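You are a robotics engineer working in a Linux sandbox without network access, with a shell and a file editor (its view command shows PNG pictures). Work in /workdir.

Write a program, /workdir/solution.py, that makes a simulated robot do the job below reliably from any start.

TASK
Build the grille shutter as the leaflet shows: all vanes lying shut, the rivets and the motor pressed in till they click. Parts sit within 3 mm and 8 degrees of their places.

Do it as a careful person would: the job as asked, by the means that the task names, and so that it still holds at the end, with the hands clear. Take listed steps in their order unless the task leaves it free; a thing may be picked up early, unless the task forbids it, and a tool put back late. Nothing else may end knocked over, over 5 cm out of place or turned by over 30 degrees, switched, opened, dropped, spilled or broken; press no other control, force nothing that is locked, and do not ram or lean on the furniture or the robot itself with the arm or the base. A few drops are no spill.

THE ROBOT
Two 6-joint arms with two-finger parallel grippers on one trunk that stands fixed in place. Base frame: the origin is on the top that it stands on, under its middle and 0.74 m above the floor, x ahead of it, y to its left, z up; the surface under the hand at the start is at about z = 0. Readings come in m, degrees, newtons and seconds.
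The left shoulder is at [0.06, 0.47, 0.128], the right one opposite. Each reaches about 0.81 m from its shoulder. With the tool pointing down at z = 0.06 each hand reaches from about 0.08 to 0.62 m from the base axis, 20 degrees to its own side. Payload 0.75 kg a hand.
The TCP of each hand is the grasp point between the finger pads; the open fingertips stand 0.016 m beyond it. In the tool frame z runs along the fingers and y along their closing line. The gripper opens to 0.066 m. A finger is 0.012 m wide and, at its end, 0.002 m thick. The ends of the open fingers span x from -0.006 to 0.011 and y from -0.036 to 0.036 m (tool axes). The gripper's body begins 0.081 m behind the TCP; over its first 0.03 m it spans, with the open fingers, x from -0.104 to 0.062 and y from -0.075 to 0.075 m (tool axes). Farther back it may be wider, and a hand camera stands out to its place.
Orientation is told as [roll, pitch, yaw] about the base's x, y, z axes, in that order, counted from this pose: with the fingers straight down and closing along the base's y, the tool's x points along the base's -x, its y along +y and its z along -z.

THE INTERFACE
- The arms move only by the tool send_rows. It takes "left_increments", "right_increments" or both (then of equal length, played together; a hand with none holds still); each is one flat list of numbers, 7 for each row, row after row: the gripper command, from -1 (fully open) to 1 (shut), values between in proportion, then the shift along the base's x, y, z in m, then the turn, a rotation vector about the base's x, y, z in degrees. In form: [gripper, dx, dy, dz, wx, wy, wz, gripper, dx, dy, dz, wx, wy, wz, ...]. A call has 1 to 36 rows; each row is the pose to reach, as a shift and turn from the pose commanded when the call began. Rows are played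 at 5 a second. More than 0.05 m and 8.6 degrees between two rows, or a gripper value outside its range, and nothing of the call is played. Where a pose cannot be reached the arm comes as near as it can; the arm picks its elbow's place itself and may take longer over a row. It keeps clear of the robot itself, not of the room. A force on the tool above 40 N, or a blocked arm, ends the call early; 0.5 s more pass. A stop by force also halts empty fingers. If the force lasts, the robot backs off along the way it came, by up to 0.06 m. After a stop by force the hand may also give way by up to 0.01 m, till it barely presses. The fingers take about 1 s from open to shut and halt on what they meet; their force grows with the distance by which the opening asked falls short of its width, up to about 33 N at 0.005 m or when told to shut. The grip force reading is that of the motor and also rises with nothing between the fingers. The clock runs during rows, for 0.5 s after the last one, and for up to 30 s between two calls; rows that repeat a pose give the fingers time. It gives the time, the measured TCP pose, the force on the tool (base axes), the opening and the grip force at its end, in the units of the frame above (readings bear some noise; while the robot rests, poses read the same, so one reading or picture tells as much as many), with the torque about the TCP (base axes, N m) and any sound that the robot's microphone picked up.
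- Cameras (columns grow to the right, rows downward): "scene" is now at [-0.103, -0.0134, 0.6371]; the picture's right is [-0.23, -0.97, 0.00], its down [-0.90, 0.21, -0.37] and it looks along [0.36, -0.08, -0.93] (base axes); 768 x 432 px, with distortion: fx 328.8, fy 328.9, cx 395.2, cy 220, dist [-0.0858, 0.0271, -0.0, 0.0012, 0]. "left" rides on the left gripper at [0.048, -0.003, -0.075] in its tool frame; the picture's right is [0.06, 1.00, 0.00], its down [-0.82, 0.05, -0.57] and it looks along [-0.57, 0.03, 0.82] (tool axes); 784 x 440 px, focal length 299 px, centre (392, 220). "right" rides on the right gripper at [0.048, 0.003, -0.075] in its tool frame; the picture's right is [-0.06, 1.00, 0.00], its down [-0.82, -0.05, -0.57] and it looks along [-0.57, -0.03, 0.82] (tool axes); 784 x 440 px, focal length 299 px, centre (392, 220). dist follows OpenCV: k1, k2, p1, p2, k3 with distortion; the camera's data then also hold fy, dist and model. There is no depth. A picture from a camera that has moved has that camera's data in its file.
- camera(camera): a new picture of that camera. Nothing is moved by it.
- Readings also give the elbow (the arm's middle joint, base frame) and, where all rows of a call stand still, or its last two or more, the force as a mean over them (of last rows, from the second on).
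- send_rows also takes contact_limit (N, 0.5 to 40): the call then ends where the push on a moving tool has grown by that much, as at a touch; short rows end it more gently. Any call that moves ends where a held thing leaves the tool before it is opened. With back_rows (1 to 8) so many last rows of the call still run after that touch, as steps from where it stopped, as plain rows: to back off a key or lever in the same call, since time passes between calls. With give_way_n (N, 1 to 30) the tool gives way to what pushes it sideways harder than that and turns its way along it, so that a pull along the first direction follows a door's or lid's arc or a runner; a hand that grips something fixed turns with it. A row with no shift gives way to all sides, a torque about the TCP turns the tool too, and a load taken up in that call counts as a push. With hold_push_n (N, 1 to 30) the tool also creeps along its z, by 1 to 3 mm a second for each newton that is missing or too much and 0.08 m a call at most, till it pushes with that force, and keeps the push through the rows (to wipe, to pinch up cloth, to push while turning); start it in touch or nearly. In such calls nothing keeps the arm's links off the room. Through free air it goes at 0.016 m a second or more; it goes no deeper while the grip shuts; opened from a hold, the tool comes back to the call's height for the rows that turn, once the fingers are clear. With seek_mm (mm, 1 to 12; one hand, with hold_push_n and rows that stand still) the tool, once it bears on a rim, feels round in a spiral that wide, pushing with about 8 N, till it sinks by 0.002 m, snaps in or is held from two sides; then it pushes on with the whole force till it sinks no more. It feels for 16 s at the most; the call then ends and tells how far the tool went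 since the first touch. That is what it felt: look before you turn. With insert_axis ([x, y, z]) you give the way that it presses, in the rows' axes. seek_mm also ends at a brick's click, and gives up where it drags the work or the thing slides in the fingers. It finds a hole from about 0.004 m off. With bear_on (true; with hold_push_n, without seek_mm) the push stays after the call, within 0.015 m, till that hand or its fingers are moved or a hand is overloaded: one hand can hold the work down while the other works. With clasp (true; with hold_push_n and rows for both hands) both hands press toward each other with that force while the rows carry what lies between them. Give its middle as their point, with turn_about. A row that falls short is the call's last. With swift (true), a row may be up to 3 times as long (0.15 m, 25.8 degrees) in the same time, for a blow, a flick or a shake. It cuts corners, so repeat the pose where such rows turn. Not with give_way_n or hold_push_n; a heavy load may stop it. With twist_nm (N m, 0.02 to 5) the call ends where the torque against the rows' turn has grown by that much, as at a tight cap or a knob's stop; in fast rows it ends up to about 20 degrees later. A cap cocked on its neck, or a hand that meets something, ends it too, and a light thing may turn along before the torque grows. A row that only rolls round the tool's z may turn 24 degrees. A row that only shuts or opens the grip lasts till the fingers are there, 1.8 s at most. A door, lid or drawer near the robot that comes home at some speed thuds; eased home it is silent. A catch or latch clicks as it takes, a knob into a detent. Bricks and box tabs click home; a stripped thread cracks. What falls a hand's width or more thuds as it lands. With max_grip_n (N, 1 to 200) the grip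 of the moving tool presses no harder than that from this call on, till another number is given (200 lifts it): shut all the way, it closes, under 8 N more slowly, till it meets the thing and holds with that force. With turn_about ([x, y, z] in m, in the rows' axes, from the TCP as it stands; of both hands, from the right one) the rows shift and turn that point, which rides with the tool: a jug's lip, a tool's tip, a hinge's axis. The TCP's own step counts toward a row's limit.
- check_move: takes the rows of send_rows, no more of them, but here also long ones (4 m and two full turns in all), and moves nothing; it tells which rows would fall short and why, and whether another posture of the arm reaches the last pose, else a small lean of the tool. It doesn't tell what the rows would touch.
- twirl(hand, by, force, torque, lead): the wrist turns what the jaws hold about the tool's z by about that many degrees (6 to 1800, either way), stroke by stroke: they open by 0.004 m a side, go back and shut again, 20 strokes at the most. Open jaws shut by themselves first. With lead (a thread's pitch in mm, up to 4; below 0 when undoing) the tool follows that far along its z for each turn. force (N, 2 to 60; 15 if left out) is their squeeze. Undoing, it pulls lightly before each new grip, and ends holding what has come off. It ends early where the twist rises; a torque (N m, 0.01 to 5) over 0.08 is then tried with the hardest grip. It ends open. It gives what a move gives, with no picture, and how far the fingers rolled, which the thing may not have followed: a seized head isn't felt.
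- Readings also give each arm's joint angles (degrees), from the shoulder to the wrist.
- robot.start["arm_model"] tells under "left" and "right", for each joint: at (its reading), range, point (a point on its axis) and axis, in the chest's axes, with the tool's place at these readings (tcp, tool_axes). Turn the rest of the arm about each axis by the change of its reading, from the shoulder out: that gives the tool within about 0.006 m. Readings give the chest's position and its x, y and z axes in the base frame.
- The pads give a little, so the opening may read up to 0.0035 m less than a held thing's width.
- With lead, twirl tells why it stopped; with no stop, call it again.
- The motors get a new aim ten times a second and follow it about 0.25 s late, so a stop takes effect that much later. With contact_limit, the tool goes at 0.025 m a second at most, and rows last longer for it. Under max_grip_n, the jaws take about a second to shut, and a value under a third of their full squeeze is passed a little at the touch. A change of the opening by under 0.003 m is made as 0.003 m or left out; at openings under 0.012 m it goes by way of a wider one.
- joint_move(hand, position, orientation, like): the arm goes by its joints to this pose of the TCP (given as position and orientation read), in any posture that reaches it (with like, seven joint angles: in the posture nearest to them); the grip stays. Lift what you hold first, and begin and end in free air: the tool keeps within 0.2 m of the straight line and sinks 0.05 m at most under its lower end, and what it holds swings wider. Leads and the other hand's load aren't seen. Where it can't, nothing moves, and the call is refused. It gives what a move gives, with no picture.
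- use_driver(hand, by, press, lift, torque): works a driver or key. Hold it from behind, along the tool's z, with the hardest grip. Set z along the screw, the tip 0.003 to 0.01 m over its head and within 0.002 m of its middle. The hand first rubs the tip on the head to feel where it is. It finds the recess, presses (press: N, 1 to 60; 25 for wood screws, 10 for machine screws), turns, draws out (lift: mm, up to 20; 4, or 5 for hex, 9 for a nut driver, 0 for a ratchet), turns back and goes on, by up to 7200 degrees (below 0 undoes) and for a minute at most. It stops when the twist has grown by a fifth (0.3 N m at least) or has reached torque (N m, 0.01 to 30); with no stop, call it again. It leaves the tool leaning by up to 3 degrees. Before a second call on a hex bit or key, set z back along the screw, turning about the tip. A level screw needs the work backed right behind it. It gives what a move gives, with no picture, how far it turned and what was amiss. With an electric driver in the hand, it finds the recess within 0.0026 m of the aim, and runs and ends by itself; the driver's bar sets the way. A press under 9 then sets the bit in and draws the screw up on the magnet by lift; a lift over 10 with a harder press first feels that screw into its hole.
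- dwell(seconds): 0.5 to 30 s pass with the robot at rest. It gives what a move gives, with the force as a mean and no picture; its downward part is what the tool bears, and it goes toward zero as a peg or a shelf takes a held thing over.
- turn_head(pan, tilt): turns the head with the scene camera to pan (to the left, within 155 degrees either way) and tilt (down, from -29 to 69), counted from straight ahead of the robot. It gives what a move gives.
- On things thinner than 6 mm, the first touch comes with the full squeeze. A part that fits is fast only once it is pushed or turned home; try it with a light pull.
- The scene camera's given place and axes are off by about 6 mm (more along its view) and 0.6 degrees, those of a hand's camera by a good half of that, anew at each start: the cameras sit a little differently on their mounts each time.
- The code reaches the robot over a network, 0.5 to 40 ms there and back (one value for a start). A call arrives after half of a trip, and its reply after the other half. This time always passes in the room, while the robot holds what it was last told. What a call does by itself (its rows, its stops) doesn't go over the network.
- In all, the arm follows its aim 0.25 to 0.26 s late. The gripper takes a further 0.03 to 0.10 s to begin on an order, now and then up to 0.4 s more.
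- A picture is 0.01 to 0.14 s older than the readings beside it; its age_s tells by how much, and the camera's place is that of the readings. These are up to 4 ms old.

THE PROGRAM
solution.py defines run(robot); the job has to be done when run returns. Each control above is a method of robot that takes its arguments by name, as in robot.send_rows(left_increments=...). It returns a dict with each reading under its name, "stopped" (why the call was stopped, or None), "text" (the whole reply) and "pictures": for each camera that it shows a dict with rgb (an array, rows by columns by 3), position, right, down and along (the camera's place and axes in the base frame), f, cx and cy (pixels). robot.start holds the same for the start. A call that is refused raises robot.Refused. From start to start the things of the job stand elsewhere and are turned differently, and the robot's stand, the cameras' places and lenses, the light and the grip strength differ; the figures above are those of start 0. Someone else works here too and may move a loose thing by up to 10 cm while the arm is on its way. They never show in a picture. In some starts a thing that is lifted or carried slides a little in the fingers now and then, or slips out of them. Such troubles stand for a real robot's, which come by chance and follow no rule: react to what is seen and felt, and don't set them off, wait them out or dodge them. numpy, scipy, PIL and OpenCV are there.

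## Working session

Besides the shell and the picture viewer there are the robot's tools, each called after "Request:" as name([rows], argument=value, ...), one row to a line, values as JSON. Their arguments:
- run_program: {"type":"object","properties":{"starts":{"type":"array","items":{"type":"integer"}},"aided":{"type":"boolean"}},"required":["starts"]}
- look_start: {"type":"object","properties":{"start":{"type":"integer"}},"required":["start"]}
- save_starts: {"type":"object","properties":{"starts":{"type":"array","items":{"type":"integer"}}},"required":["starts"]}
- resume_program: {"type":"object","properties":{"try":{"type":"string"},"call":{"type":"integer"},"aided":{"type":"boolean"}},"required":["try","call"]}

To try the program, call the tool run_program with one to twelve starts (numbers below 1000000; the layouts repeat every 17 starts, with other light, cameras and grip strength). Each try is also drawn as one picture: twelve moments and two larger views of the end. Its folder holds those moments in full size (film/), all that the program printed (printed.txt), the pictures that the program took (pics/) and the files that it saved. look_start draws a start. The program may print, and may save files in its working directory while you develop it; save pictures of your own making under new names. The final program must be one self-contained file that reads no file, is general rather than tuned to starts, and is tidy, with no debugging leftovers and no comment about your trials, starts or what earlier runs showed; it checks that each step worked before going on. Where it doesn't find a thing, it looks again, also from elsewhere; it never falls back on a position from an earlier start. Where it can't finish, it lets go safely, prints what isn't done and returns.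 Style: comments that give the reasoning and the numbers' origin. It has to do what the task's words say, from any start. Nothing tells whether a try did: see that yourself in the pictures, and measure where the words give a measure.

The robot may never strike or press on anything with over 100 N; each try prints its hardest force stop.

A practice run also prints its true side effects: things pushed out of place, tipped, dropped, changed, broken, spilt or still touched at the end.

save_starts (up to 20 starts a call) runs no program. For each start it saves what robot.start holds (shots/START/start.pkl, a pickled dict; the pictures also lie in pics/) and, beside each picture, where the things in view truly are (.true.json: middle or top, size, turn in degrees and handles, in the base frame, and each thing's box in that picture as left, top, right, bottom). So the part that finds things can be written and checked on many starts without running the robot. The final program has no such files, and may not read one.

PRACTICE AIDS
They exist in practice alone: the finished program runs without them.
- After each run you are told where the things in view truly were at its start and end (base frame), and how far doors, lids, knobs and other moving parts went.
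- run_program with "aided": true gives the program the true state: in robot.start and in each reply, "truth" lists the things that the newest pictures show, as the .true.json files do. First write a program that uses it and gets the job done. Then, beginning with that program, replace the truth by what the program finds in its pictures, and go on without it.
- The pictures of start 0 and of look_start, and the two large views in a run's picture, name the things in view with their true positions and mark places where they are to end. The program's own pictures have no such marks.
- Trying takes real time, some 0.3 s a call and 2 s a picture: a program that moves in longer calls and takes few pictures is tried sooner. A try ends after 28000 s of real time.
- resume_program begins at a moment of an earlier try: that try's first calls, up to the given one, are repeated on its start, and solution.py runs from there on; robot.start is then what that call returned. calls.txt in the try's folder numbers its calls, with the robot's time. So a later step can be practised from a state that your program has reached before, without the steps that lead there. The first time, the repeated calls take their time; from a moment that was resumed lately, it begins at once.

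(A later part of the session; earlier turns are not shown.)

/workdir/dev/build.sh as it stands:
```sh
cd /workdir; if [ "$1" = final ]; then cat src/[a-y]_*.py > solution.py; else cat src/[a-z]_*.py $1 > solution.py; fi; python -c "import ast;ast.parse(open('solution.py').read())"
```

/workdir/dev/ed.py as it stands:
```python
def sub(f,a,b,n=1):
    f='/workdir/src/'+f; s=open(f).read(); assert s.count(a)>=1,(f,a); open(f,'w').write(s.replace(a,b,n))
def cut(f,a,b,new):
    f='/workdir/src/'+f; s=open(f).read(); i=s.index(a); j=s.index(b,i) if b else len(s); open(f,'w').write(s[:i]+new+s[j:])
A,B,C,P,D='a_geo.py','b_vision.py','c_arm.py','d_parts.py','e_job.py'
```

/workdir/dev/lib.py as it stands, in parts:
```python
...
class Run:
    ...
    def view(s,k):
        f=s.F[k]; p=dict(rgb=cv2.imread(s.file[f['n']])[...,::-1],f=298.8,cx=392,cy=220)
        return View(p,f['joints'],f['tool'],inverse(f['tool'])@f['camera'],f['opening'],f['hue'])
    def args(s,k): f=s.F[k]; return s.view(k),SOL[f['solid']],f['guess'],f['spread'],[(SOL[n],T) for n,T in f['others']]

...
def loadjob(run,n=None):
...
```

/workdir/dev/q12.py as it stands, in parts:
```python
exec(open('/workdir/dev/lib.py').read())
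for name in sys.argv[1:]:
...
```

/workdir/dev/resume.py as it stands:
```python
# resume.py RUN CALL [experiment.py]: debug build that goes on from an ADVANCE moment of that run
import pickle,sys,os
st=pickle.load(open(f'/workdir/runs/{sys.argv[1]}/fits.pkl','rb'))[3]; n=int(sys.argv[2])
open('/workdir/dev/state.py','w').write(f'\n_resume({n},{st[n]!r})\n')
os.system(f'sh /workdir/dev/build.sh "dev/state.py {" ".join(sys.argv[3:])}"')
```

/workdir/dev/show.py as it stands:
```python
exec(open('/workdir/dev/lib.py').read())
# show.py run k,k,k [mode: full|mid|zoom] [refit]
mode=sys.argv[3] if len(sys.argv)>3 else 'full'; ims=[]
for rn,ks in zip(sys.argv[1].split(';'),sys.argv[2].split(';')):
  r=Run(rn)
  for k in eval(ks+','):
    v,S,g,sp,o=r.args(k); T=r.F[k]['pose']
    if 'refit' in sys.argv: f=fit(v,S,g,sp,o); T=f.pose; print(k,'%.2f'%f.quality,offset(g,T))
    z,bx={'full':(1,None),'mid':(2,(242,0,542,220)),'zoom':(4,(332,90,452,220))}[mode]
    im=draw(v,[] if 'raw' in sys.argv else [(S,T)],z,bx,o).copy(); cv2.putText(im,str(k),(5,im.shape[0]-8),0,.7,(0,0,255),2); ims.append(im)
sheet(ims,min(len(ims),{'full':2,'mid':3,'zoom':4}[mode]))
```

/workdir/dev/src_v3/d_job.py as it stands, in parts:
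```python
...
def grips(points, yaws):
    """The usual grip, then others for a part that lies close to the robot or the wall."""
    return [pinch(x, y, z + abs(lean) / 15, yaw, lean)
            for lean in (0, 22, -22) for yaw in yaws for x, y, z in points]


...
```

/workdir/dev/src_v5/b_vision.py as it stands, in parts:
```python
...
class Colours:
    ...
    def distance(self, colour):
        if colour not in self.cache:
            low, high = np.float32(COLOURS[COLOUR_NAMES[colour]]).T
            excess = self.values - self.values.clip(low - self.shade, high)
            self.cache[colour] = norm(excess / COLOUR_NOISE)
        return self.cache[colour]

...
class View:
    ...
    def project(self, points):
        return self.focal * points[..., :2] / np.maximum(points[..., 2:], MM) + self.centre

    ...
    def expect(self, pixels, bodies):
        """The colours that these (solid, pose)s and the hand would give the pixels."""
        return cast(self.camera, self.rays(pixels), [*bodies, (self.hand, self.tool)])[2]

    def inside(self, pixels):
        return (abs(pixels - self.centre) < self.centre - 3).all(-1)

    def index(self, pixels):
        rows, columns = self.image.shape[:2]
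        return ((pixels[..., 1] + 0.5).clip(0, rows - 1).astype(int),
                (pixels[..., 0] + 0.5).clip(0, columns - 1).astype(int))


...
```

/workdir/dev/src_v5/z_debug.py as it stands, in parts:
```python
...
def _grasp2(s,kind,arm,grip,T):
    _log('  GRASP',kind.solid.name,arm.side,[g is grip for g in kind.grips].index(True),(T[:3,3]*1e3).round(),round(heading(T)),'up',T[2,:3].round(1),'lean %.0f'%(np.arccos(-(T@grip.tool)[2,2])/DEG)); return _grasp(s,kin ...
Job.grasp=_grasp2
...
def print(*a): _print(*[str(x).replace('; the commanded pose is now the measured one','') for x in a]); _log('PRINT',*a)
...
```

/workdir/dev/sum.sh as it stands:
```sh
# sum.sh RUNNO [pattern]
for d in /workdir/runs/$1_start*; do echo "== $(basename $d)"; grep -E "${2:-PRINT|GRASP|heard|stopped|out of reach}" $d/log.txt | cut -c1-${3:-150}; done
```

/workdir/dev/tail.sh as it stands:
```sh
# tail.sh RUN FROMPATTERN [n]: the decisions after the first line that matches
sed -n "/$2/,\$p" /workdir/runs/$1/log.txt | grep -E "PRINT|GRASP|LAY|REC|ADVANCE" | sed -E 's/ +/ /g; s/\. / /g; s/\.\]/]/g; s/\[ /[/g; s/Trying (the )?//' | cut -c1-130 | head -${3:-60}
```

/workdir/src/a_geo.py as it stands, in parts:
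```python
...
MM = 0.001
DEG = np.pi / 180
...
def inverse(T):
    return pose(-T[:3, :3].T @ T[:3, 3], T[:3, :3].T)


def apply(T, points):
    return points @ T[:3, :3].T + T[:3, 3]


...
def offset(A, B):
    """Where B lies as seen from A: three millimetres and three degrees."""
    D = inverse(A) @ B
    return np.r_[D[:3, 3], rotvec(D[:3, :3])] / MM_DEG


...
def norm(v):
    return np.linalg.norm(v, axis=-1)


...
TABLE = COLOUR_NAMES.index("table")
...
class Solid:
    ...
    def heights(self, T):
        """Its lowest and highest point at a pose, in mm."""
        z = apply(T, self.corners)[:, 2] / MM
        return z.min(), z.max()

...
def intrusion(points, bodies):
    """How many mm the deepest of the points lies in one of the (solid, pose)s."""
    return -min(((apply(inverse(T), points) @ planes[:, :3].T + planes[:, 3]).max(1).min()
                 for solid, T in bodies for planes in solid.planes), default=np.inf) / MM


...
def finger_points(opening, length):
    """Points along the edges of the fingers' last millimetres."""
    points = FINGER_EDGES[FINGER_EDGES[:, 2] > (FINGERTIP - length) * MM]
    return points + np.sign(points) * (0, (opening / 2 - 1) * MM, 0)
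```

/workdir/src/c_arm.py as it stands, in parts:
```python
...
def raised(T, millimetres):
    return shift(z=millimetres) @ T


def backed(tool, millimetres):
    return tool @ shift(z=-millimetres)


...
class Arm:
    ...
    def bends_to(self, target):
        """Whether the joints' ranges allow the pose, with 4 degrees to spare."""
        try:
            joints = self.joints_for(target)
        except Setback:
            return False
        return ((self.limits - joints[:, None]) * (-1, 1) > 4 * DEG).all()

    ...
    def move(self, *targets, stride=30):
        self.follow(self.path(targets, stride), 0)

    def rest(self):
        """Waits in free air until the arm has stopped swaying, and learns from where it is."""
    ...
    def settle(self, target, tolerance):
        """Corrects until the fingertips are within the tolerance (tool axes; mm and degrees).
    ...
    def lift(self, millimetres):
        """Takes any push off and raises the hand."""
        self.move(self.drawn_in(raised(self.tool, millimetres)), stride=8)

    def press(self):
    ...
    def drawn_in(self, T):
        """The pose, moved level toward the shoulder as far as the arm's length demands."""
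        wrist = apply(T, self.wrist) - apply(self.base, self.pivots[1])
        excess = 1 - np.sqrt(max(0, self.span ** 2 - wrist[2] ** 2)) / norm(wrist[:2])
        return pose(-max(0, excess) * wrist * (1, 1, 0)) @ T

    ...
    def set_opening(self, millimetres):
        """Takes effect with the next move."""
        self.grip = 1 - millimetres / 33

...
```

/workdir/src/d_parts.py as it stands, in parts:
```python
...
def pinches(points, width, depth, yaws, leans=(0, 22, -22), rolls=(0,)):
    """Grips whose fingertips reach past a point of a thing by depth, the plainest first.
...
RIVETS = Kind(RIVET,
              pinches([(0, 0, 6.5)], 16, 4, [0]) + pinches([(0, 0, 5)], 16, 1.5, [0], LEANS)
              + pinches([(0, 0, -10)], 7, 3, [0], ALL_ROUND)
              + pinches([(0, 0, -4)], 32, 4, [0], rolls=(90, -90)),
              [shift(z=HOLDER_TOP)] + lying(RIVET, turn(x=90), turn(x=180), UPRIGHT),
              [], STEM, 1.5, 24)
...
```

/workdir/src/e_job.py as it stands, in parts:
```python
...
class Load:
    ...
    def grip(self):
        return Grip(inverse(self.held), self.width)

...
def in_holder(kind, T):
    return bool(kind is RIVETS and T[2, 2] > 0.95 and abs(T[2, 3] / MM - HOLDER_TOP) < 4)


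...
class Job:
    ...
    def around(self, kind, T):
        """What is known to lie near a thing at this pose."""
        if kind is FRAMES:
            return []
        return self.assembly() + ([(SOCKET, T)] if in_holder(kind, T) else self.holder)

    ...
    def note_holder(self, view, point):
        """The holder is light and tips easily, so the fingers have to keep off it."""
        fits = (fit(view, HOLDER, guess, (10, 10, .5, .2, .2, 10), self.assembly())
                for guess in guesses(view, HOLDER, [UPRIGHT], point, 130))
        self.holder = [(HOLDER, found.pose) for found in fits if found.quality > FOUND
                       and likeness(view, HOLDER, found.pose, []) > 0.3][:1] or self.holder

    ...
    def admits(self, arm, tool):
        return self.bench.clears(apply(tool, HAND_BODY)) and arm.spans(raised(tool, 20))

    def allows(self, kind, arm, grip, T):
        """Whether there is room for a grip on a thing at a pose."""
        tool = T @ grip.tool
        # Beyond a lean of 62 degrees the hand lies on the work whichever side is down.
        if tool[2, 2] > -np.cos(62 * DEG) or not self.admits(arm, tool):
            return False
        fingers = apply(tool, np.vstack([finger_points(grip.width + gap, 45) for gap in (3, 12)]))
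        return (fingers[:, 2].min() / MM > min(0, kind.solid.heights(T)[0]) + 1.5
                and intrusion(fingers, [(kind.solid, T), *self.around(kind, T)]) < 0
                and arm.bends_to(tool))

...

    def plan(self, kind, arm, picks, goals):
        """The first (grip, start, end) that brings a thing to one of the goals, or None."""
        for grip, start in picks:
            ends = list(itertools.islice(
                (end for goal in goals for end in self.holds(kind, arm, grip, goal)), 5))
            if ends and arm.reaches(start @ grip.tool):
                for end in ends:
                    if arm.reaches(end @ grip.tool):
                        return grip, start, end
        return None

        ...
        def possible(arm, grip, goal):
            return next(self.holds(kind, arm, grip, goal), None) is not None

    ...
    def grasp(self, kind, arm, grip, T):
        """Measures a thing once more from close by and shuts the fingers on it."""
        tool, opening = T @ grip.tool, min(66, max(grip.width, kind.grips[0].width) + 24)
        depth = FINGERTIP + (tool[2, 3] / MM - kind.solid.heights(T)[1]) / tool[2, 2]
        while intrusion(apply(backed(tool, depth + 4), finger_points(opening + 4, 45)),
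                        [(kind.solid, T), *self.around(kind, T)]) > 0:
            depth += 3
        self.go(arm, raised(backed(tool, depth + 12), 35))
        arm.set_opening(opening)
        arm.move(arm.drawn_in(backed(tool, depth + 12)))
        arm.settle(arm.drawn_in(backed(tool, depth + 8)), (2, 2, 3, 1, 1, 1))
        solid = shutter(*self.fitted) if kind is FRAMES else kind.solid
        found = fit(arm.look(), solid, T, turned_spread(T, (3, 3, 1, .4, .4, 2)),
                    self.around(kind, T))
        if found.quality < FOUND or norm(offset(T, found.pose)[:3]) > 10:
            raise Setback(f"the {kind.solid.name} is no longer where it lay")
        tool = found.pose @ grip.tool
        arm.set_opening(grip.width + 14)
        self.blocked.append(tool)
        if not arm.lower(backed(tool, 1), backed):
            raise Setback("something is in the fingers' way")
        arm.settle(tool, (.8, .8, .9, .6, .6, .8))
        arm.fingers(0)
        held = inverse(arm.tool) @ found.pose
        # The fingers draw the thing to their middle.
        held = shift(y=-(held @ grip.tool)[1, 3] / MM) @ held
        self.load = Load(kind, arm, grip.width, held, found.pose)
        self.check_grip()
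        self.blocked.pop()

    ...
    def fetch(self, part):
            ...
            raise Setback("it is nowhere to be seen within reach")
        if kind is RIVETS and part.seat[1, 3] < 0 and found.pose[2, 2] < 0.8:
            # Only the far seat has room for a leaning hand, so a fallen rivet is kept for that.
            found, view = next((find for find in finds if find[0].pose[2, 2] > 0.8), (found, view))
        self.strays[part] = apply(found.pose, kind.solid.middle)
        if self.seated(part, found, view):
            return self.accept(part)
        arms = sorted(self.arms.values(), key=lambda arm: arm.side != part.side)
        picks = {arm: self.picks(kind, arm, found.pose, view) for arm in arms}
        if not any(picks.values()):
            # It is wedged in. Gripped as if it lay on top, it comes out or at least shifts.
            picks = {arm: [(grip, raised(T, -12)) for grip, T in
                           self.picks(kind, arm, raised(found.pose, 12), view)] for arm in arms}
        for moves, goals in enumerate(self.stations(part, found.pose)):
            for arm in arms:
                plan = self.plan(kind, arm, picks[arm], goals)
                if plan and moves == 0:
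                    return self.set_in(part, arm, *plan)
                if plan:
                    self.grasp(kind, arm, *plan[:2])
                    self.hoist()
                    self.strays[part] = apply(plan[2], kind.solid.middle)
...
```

View /workdir/dev/a.png

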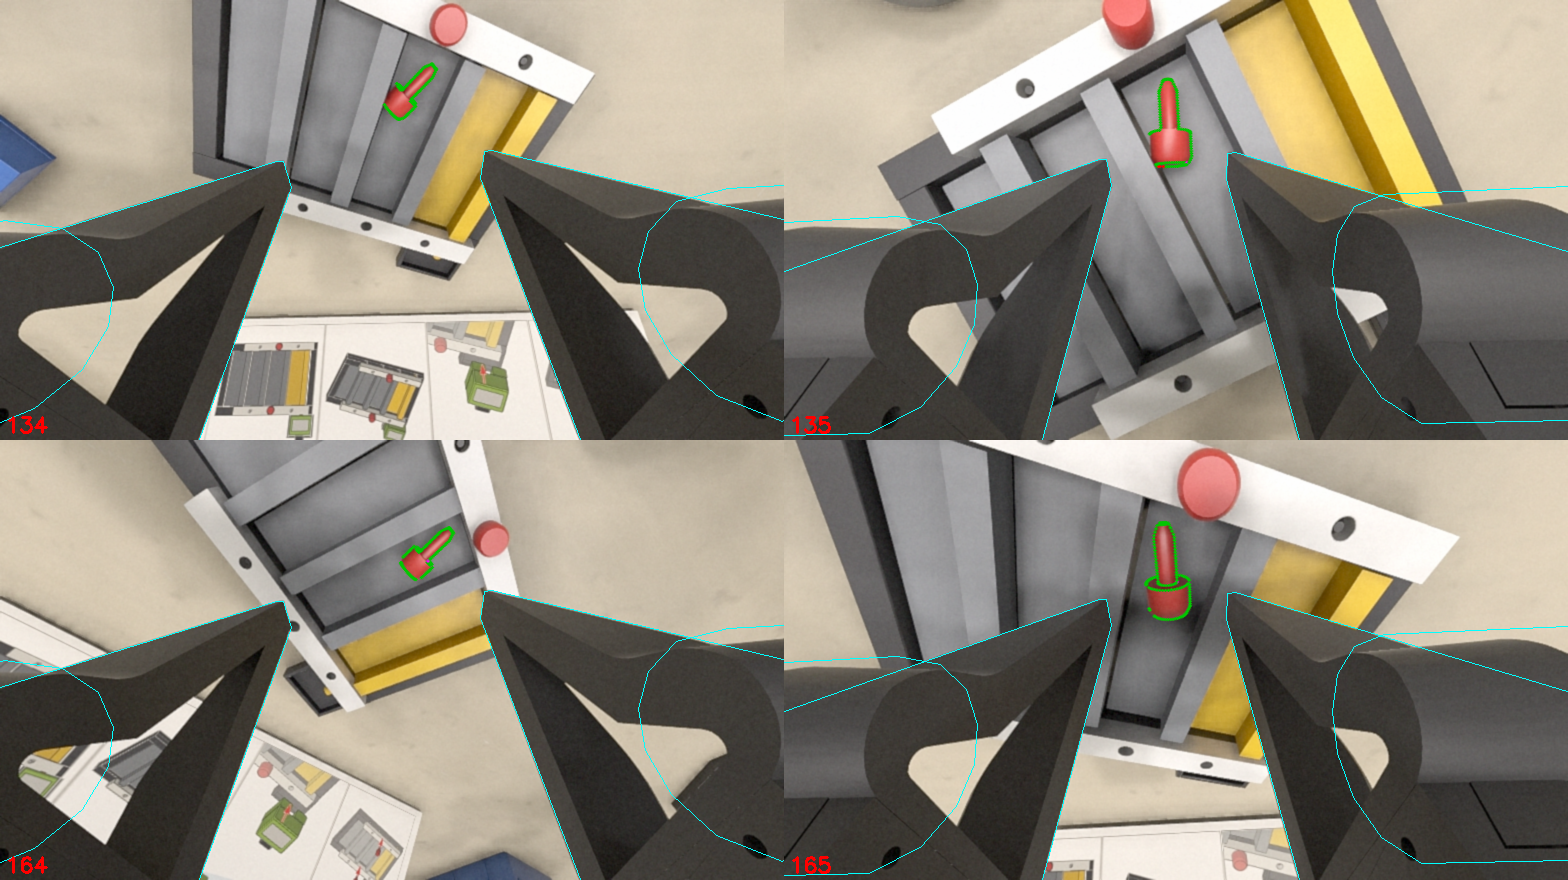

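```bash
cd /workdir; python - <<'E'
exec(open('dev/ed.py').read())
sub(C,'''        """Takes any push off and raises the hand."""
        self.move(self.drawn_in(raised(self.tool, millimetres)), stride=8)
''','''        """Takes any push off and raises the hand; within 0.1 m of the post, slanting away."""
        target = raised(self.tool, millimetres)
        target[:2, 3] *= max(1, 0.1 / norm(target[:2, 3]))
        self.move(self.drawn_in(target), stride=8)
''')
cut(D,'    def allows(self','    def plan(self','''    def roomy(self, kind, T, tool, opening):
        """Whether fingers so far open clear a thing at a pose and what lies round it."""
        fingers = apply(tool, finger_points(opening, 45))
        return (fingers[:, 2].min() / MM > min(0, kind.solid.heights(T)[0]) + 1.5
                and intrusion(fingers, [(kind.solid, T), *self.around(kind, T)]) < 0)

    def allows(self, kind, arm, grip, T, gap=12):
        """Whether there is room for a grip on a thing at a pose, and to open it by gap mm."""
        tool = T @ grip.tool
        # Beyond a lean of 62 degrees the hand lies on the work whichever side is down.
        return (tool[2, 2] < -np.cos(62 * DEG) and self.admits(arm, tool)
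                and all(self.roomy(kind, T, tool, grip.width + extra) for extra in (3, gap))
                and arm.bends_to(tool))

    def holds(self, kind, arm, grip, T, gap=12):
        """The twins of a pose that allow a grip, the easiest on the wrist first."""
        outward = T[:2, 3] - arm.shoulder
        outward = outward / norm(outward) + (1, 0)
        twins = sorted(kind.twins(T), key=lambda twin: (twin @ grip.tool)[:2, 0] @ outward)
        return (twin for twin in twins if self.allows(kind, arm, grip, twin, gap))

    def picks(self, kind, arm, T, view, gap=12):
        """The (grip, pose)s in which an arm can take a thing, without the doubtful if possible."""
        def doubtful(grip, twin):
            """The hand got stuck there, a finger grazes the holder or something unknown shows."""
            tool, opening = twin @ grip.tool, grip.width + gap + 2
            pixels = view.project(apply(inverse(view.camera) @ tool, finger_points(opening, 8)))
            bare = view.expect(pixels, [(kind.solid, T), *self.around(kind, twin)]) == TABLE
            covered = view.colours.distance(TABLE)[view.index(pixels)] > 1.5
            return (any((abs(offset(tool, other)) < 12).all() for other in self.blocked)
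                    or not in_holder(kind, T)
                    and intrusion(apply(tool, finger_points(opening, 45)), self.holder) > -4
                    or (bare & covered & view.inside(pixels)).mean() > 0.25)

        picks = [(grip, twin) for grip in kind.grips
                 for twin in self.holds(kind, arm, grip, T, gap)]
        picks.sort(key=lambda pick: round((pick[1] @ pick[0].tool)[2, 2], 1))  # upright hand first
        return [pick for pick in picks if not doubtful(*pick)] or picks

''')
sub(D,'''        while intrusion(apply(backed(tool, depth + 4), finger_points(opening + 4, 45)),
                        [(kind.solid, T), *self.around(kind, T)]) > 0:
''','''        while not self.roomy(kind, T, backed(tool, depth + 4), opening + 4):
''')
sub(D,'''        tool = found.pose @ grip.tool
        arm.set_opening(grip.width + 14)
        self.blocked.append(tool)
''','''        gap = next((gap for gap in (12, 8) if self.roomy(kind, T, tool, grip.width + gap)), 4)
        tool = found.pose @ grip.tool
        arm.set_opening(grip.width + gap + 2)
        self.blocked.append(tool)
        if gap < 12:
            arm.rest()
            arm.settle(backed(tool, depth + 4), (.6, .6, 2, 1, 1, 1))
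''')
cut(D,'        picks = {arm: self.picks(kind, arm, found.pose, view) for arm in arms}','        for moves, goals in enumerate','''        # In a tight place the fingers open less. A part that is wedged in is gripped as if it
        # lay on top; then it comes out or at least shifts.
        for gap, sunk in ((12, 0), (4, 0), (4, 12)):
            picks = {arm: [(grip, raised(T, -sunk)) for grip, T in
                           self.picks(kind, arm, raised(found.pose, sunk), view, gap)]
                     for arm in arms}
            if any(picks.values()):
                break
''')
E
cat > dev/q13.py <<'E'
exec(open('/workdir/dev/lib.py').read())
run='030_start24'; r=Run(run)
for n,k in ((510,134),(535,137),(622,149),(687,158)):
    j=loadjob(run,n); j.holder=[]; j.blocked=[]; v,S,g,sp,o=r.args(k); j.note_holder(v,g[:3,3]); T=r.F[k]['pose']; arm=j.arms['right']
    picks=j.picks(RIVETS,arm,T,v,4); print(k,len(picks))
    print([(RIVETS.grips.index(gr),gr.width,'lean %.0f'%(np.arccos(-(tw@gr.tool)[2,2])/DEG)) for gr,tw in picks[:8]])
E
python dev/q13.py; python dev/resume.py 030_start24 510
```

```text
134 3
[(42, 7, 'lean 1'), (43, 7, 'lean 1'), (41, 7, 'lean 26')]
137 1
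[(41, 7, 'lean 28')]
149 0
[]
158 5
[(42, 7, 'lean 1'), (42, 7, 'lean 15'), (43, 7, 'lean 1'), (43, 7, 'lean 15'), (41, 7, 'lean 26')]
```

Request:
resume_program(try="030_start24", call=510, aided=true)

```text
start 24: the program ran to its end; ended at 818 s after 146 calls; force stops 0; side effects: none; picture: runs/031_start24/film.png
truly, at the start (base frame, m): shutter frame middle [0.198, -0.036, 0.015], turned -113.0 degrees; drive vane middle [0.269, 0.165, 0.009], turned -107.0 degrees; shutter vane middle [0.245, 0.28, 0.009], turned -69.0 degrees; shutter vane middle [0.09, 0.151, 0.009], turned -80.0 degrees; shutter vane middle [0.025, 0.24, 0.009], turned -80.0 degrees; keeper bar middle [0.032, -0.272, 0.006], turned -98.0 degrees; keeper bar middle [0.092, -0.277, 0.006], turned -100.0 degrees; push rivet middle [0.187, -0.29, 0.022], turned -63.0 degrees; push rivet middle [0.207, -0.329, 0.022], turned -63.0 degrees; shutter motor middle [0.293, -0.295, 0.018], turned -73.0 degrees; leaflet middle [0.471, 0.005, 0.133], turned -90.0 degrees; rivet holder middle [0.197, -0.31, 0.013], turned -63.0 degrees; parts bin middle [0.49, -0.55, 0.063], turned -87.0 degrees; parts bin middle [0.49, 0.45, 0.063], turned -93.0 degrees
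truly, at the end (base frame, m): shutter frame middle [0.199, -0.036, 0.015], turned -112.0 degrees; drive vane middle [0.212, 0.027, 0.02], turned -112.0 degrees; shutter vane middle [0.189, -0.011, 0.02], turned -112.0 degrees; shutter vane middle [0.172, -0.052, 0.02], turned -112.0 degrees; shutter vane middle [0.156, -0.092, 0.02], turned -112.0 degrees; keeper bar middle [0.128, 0.007, 0.026], turned 68.0 degrees; keeper bar middle [0.243, -0.04, 0.026], turned -112.0 degrees; push rivet middle [0.128, 0.007, 0.028], turned -45.0 degrees; push rivet middle [0.243, -0.04, 0.028], turned -64.0 degrees; shutter motor middle [0.298, 0.008, 0.022], turned -113.0 degrees; rivet holder middle [0.199, -0.309, 0.013], turned -62.0 degrees; parts bin middle [0.49, 0.45, 0.063], turned -93.0 degrees; parts bin middle [0.49, -0.55, 0.063], turned -87.0 degrees; leaflet middle [0.471, 0.005, 0.133], turned -90.0 degrees
The shutter is built.
calls 656 cpu 27
```

```bash
cd /workdir; sh dev/sum.sh 031 "PRINT|GRASP|LAY|heard" 130; python - <<'E'
exec(open('dev/ed.py').read())
sub(P,'''              + pinches([(0, 0, -4)], 32''','''              + pinches([(0, 0, -14)], 7, 1.5, [0], (90, -90))
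              + pinches([(0, 0, -4)], 32''')
E
python dev/q13.py; python dev/resume.py 030_start17 582
```

```text
== 031_start24
  GRASP rivet right 42 [160. -10.  21.] -139 up [-0. -1.  0.] lean 1
  LAY [  60. -220.    8.] 67 up [ 0.3 -1.   0. ]
  GRASP rivet right 24 [  59. -223.    8.] -113 up [-0.  1. -0.] lean 39
c592 t735 r press<press<advance 3 [245.6 -38.   60.2] [ 0.4  0.1 36.6] F [0.5, 0.3, 13.5] w0.0 23.6 {'heard': 'snap'}
  GRASP motor right 0 [ 286. -296.    0.] -73 up [0. 0. 1.] lean 1
c645 t794 r press<press<advance 3 [297.1   9.3  55.7] [ -0.2   0.8 -23.4] F [-2.4, -5.5, 21.2] w0.0 24.4 {'heard': 'snap'}
PRINT The shutter is built.
134 7
[(42, 7, 'lean 1'), (43, 7, 'lean 1'), (51, 7, 'lean 15'), (51, 7, 'lean 1'), (51, 7, 'lean 15'), (52, 7, 'lean 1'), (41, 7, 'lean 26')]
137 1
[(41, 7, 'lean 28')]
149 0
[]
158 5
[(42, 7, 'lean 1'), (42, 7, 'lean 15'), (43, 7, 'lean 1'), (43, 7, 'lean 15'), (41, 7, 'lean 26')]
```

Request:
resume_program(try="030_start17", call=582, aided=true)

```text
start 17: the program ran to its end; ended at 963 s after 138 calls; force stops 0; side effects: none; picture: runs/032_start17/film.png
truly, at the start (base frame, m): shutter frame middle [0.198, -0.048, 0.015], turned -98.0 degrees; drive vane middle [0.232, 0.151, 0.009], turned -62.0 degrees; shutter vane middle [0.253, 0.254, 0.009], turned -95.0 degrees; shutter vane middle [0.057, 0.142, 0.009], turned -77.0 degrees; shutter vane middle [0.06, 0.241, 0.009], turned -112.0 degrees; keeper bar middle [0.057, -0.314, 0.006], turned -84.0 degrees; keeper bar middle [-0.001, -0.259, 0.006], turned -102.0 degrees; push rivet middle [0.227, -0.286, 0.022], turned -112.0 degrees; push rivet middle [0.211, -0.327, 0.022], turned -112.0 degrees; shutter motor middle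 [0.32, -0.275, 0.018], turned -75.0 degrees; leaflet middle [0.472, 0.051, 0.133], turned -93.0 degrees; rivet holder middle [0.219, -0.306, 0.013], turned -112.0 degrees; parts bin middle [0.49, -0.55, 0.063], turned -87.0 degrees; parts bin middle [0.49, 0.45, 0.063], turned -93.0 degrees
truly, at the end (base frame, m): shutter frame middle [0.198, -0.048, 0.015], turned -99.0 degrees; drive vane middle [0.196, 0.017, 0.02], turned -98.0 degrees; shutter vane middle [0.169, -0.112, 0.02], turned -99.0 degrees; shutter vane middle [0.182, -0.025, 0.02], turned -99.0 degrees; shutter vane middle [0.175, -0.069, 0.02], turned -99.0 degrees; keeper bar middle [0.242, -0.041, 0.026], turned -99.0 degrees; keeper bar middle [0.12, -0.023, 0.026], turned -99.0 degrees; push rivet middle [0.119, -0.023, 0.028], turned -86.0 degrees; push rivet middle [0.242, -0.042, 0.028], turned -57.0 degrees; shutter motor middle [0.284, 0.019, 0.022], turned -99.0 degrees; rivet holder middle [0.22, -0.305, 0.013], turned -111.0 degrees; parts bin middle [0.49, 0.45, 0.063], turned -93.0 degrees; parts bin middle [0.49, -0.55, 0.063], turned -87.0 degrees; leaflet middle [0.472, 0.051, 0.133], turned -93.0 degrees
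The shutter is built.
calls 720 cpu 30
```

```bash
cd /workdir; grep -n "PRINT\|GRASP\|REC \|LAY\|ADVANCE\|grasp<.* q" runs/030_start19/log.txt | cut -c1-170 | head -20; echo;  sh dev/tail.sh 030_start28 "ADVANCE.*grey vane 3" 30 | cut -c1-170; echo; sh dev/tail.sh 030_start28 "ADVANCE.*the motor" 40 | cut -c1-170; echo; sh dev/tail.sh 030_start26 "ADVANCE.*the motor" 40 | cut -c1-170
```

```text
89:ADVANCE 73 the drive vane
96:  GRASP frame right 0 [174. -69.  -0.] -93 up [0. 0. 1.] lean 0
101:   F33 pic87 grasp<arrange<advance shutter q0.98 d [ 0.28  0.65  0.69 -0.36 -0.01 -0.17] at [174.27 -69.72   0.56] -93.2
119:ADVANCE 105 the drive vane
126:  REC F35 pic112 drive vane 4 fits [274. 120.   9.] q0.96 like 0.75 [272.1 139.8  -0.9] -115 up [-0.01 -0.01  1.  ]
128:  GRASP drive vane left 0 [272. 140.  -1.] -115 up [-0. -0.  1.] lean 1
134:   F36 pic120 grasp<set_in<fetch drive vane q0.27 d [16.9  -1.35  0.14 -0.19  0.04 -1.55] at [263.68 125.07  -0.87] -116.9
135:PRINT Trying the drive vane again: the drive vane is no longer where it lay
143:ADVANCE 128 the drive vane
148:  REC F38 pic134 drive vane 48 fits [272. 123.   8.] q0.76 like 0.33 [243.1 136.1   0.4] -116 up [-0.01 -0.    1.  ]
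150:  GRASP drive vane left 0 [243. 136.   0.] -116 up [-0. -0.  1.] lean 1
156:   F39 pic142 grasp<set_in<fetch drive vane q0.45 d [ 0.41 -0.    0.08 -0.08 -0.02 -0.05] at [242.88 135.75   0.46] -115.7
157:PRINT Trying the drive vane again: the drive vane is no longer where it lay
165:ADVANCE 150 the drive vane
170:  REC F41 pic156 drive vane 4 fits [243. 119.   9.] q0.99 like 0.78 [205.5 153.6   0.5] -115 up [-0.01 -0.02  1.  ]
172:  GRASP drive vane left 0 [205. 154.   1.] -115 up [-0. -0.  1.] lean 1
177:   F42 pic163 grasp<set_in<fetch drive vane q0.99 d [ 0.42 -0.33 -0.7   0.17 -0.41 -0.22] at [205.   153.36  -0.15] -115.7
208:ADVANCE 189 grey vane 1
215:  REC F51 pic196 vane 4 fits [  6. 156.   9.] q0.99 like 0.70 [ -1.4 170.6   0.7] -80 up [ 0.01 -0.    1.  ]
217:  GRASP vane left 0 [ -1. 171.   1.] -80 up [ 0. -0.  1.] lean 0

ADVANCE 272 grey vane 3
 REC F57 pic279 vane 48 fits [170 -72 9] None
 REC F58 pic283 vane 40 fits [130 -136 21] None
 REC F59 pic287 vane 44 fits [96 -92 21] None
 REC F60 pic298 vane 38 fits [-66 -164 21] None
 REC F61 pic304 vane 48 fits [154 -58 21] None
 REC F62 pic308 vane 48 fits [194 -28 9] q0.83 like 0.45 [166.5 -8.3 37.4] -158 up [0.97 0.19 0.16]
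 GRASP vane left 24 [166 -8 37] -158 up [1 0.2 0.2] lean 14
PRINT grey vane 3 again: the vane is no longer where it lay
ADVANCE 322 grey vane 3
 REC F65 pic331 vane 48 fits [166 -1 53] None
 REC F66 pic338 vane 38 fits [130 -134 21] None
 REC F67 pic342 vane 48 fits [170 -72 9] None
 REC F68 pic346 vane 46 fits [96 -92 21] None
 REC F69 pic357 vane 38 fits [-66 -164 21] None
 REC F70 pic363 vane 48 fits [154 -58 21] None
 REC F71 pic367 vane 48 fits [194 -28 9] None
 REC F72 pic371 vane 46 fits [112 -28 21] None
 REC F73 pic380 vane 38 fits [-66 144 21] None
 REC F74 pic385 vane 36 fits [408 86 21] None
 REC F75 pic389 vane 48 fits [202 -76 9] None
 REC F76 pic400 vane 44 fits [-66 -144 21] None
 REC F81 pic406 vane 16 fits [356 384 21] None
 REC F82 pic414 vane 48 fits [-66 -26 21] None
PRINT grey vane 3 again: it is nowhere to be seen within reach
ADVANCE 421 grey vane 3
 REC F87 pic428 vane 48 fits [170 -72 9] None
 REC F88 pic432 vane 40 fits [130 -136 21] None
 REC F89 pic436 vane 48 fits [100 -82 21] None
 REC F90 pic447 vane 40 fits [-66 -164 21] None

ADVANCE 752 the motor
 REC F163 pic759 motor 72 fits [286 -316 17] q0.93 like 0.97 [275.8 -314.4 0.4] -55 up [0 0.01 1 ]
 GRASP motor right 0 [276 -314 0] -55 up [0 0 1] lean 0
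PRINT motor again: TEST DROP at [243 18 90]
ADVANCE 783 the motor
 REC F166 pic787 motor 288 fits [245 17 15] q0.67 like 1.03 [229.4 69.8 21.1] 61 up [1 -0 -0.01]
 GRASP motor left 195 [229 70 21] 61 up [1 -0 -0] lean 38
PRINT motor again: stopped in row 6 (left hand): the held thing left the tool; the commanded pose is now the measured one
ADVANCE 844 the motor
 REC F169 pic848 motor 288 fits [238 87 15] q0.72 like 0.93 [225.1 90.6 21.8] -108 up [1 -0 0]
 GRASP motor left 231 [225 91 22] -108 up [1 -0 0] lean 52
 LAY [340 -40 6] 98 up [0 0.3 0.9]
ADVANCE 960 the motor
 REC F172 pic966 motor 56 fits [341 -40 26] q0.90 like 0.95 [342.8 -39.3 0.6] 94 up [0 -0.01 1 ]
 GRASP motor right 1 [343 -39 1] 94 up [0 -0 1] lean 1
ADVANCE 1005 the motor
PRINT The shutter is built.

ADVANCE 584 the motor
 REC F149 pic591 motor 8 fits [300 -268 23] q0.97 like 0.86 [315.9 -299.8 0.1] -74 up [0 0.01 1 ]
 GRASP motor right 0 [316 -300 0] -74 up [0 0 1] lean 1
PRINT motor again: TEST DROP at [234 16 92]
ADVANCE 615 the motor
 REC F152 pic619 motor 376 fits [237 16 15] None
 REC F153 pic626 motor 336 fits [272 12 23] q0.63 like 0.85 [252.9 10.5 22.5] -42 up [1 -0.03 -0.04]
 GRASP motor right 106 [253 10 23] -42 up [1 -0 -0] lean 25
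 LAY [20 -180 8] -92 up [0.3 0 0.9]
ADVANCE 649 the motor
 REC F161 pic653 motor 8 fits [26 -174 26] q0.97 like 0.82 [44.1 -181.3 -0.8] -117 up [-0.01 0.01 1 ]
 GRASP motor right 0 [44 -181 -1] -117 up [-0 0 1] lean 1
ADVANCE 681 the motor
PRINT The shutter is built.
```

```bash
cd /workdir; python dev/show.py "030_start19;030_start28" "35,36,38,41;57,62" full; sed -n 128,160p runs/030_start19/log.txt | cut -c1-150
```

```text
  GRASP drive vane left 0 [272. 140.  -1.] -115 up [-0. -0.  1.] lean 1
c115 t147 l follow<move<travel 8 [261.9 144.8  79.7] [  0.5   0.3 -25.2] F [-0.2, -1.3, 1.8] w65.9 0.1 
c116 t148 l rest<travel<go 1 [261.9 145.   78.7] [  0.5   0.4 -25.2] F [0.2, -1.0, 2.7] w65.9 0.1 
c117 t149 l rest<travel<go 1 [261.9 145.1  78.6] [  0.5   0.4 -25.2] F [0.0, -1.2, 2.6] w65.9 0.1 
c118 t150 l follow<move<grasp 2 [260.5 144.4  45.2] [  0.3   0.6 -25.3] F [1.1, -1.6, 2.8] w35.9 0.1 
c119 t150 l follow<settle<grasp 1 [261.2 145.2  41.8] [  0.6   0.4 -25.3] F [1.8, -2.0, 2.0] w35.9 0.1 
   F36 pic120 grasp<set_in<fetch drive vane q0.27 d [16.9  -1.35  0.14 -0.19  0.04 -1.55] at [263.68 125.07  -0.87] -116.9
PRINT Trying the drive vane again: the drive vane is no longer where it lay
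c121 t152 l follow<move<lift 6 [261.6 146.6  79.9] [  0.9   0.6 -24.8] F [-0.1, 1.7, -3.5] w35.9 0.0 
c122 t156 l follow<move<travel 13 [260.4 360.2 200.7] [-0.2 -0.4  0.2] F [2.9, -2.5, 0.5] w65.9 0.0 
c123 t156 l rest<travel<park 1 [260.3 360.3 200.6] [-0.1 -0.4  0.2] F [4.1, -3.5, 0.9] w65.9 0.1 
  SURVEY 124 shutter [('0.77', 175.0, -47.0, -105), ('0.20', 196.0, 508.0, 90), ('0.18', 57.0, -23.0, 75), ('0.18', 196.0, -508.0, 90)]
c126 t162 r follow<move<travel 20 [ 168.6 -116.6  186.5] [-0.4 -9.9 89.8] F [-1.2, -5.3, -2.1] w65.9 0.1 
c127 t162 r rest<travel<go 1 [ 168.6 -116.5  186.6] [ -0.4 -10.   89.8] F [-2.4, -5.8, -2.3] w65.9 0.0 
   F37 pic128 sight_frame<views_of_frame<review shutter q0.99 d [ 0.45  0.9  -0.25  0.   -0.02  3.65] at [175.3  -47.53  -0.25] -101.4
ADVANCE 128 the drive vane
c130 t167 r follow<move<travel 20 [ 258.  -360.2  200.3] [ 0.3 -0.   0.3] F [1.3, 2.0, -2.1] w65.9 0.0 
c131 t168 r rest<travel<park 1 [ 258.1 -360.2  200.4] [ 0.3 -0.   0.3] F [1.4, 0.8, -1.0] w65.9 0.0 
c132 t172 l follow<move<travel 16 [251.4 123.2 107. ] [0.  0.2 0.1] F [-2.3, 6.3, -1.9] w65.9 0.1 
c133 t172 l rest<travel<go 1 [251.5 123.  107.1] [0.  0.2 0.1] F [-2.7, 5.3, -1.7] w65.9 0.0 
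  REC F38 pic134 drive vane 48 fits [272. 123.   8.] q0.76 like 0.33 [243.1 136.1   0.4] -116 up [-0.01 -0.    1.  ]
  SEAT fetch<advance<build the drive vane False q0.76 [-112.4   30.3   -9.1   -0.1    0.9  -14.3]
  GRASP drive vane left 0 [243. 136.   0.] -116 up [-0. -0.  1.] lean 1
c137 t180 l follow<move<travel 8 [229.8 139.8  81.8] [  0.8   0.3 -25.6] F [0.6, -1.0, 3.0] w65.9 0.1 
c138 t180 l rest<travel<go 1 [229.8 139.8  80.8] [  0.8   0.3 -25.6] F [1.4, -0.7, 2.2] w65.9 0.1 
c139 t181 l rest<travel<go 1 [229.7 139.8  80.6] [  0.8   0.3 -25.6] F [1.6, -0.1, 3.2] w65.9 0.0 
c140 t182 l follow<move<grasp 2 [230.5 141.1  47. ] [  1.    0.3 -26. ] F [-0.3, -0.7, 2.9] w35.9 0.1 
c141 t183 l follow<settle<grasp 1 [232.4 141.5  44.2] [  0.9   0.1 -25.2] F [0.2, -0.9, 0.9] w35.9 0.0 
   F39 pic142 grasp<set_in<fetch drive vane q0.45 d [ 0.41 -0.    0.08 -0.08 -0.02 -0.05] at [242.88 135.75   0.46] -115.7
PRINT Trying the drive vane again: the drive vane is no longer where it lay
c143 t185 l follow<move<lift 6 [233.3 142.2  83.6] [  1.1  -0.  -24.8] F [0.8, 0.1, -3.4] w35.9 0.1 
c144 t188 l follow<move<travel 13 [258.9 362.7 200.4] [ 0.  -0.6 -0.1] F [4.2, -3.7, 2.7] w65.9 0.1 
c145 t189 l rest<travel<park 1 [258.8 362.8 200.3] [ 0.  -0.6 -0.1] F [4.1, -3.1, 1.1] w65.9 0.0 
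```

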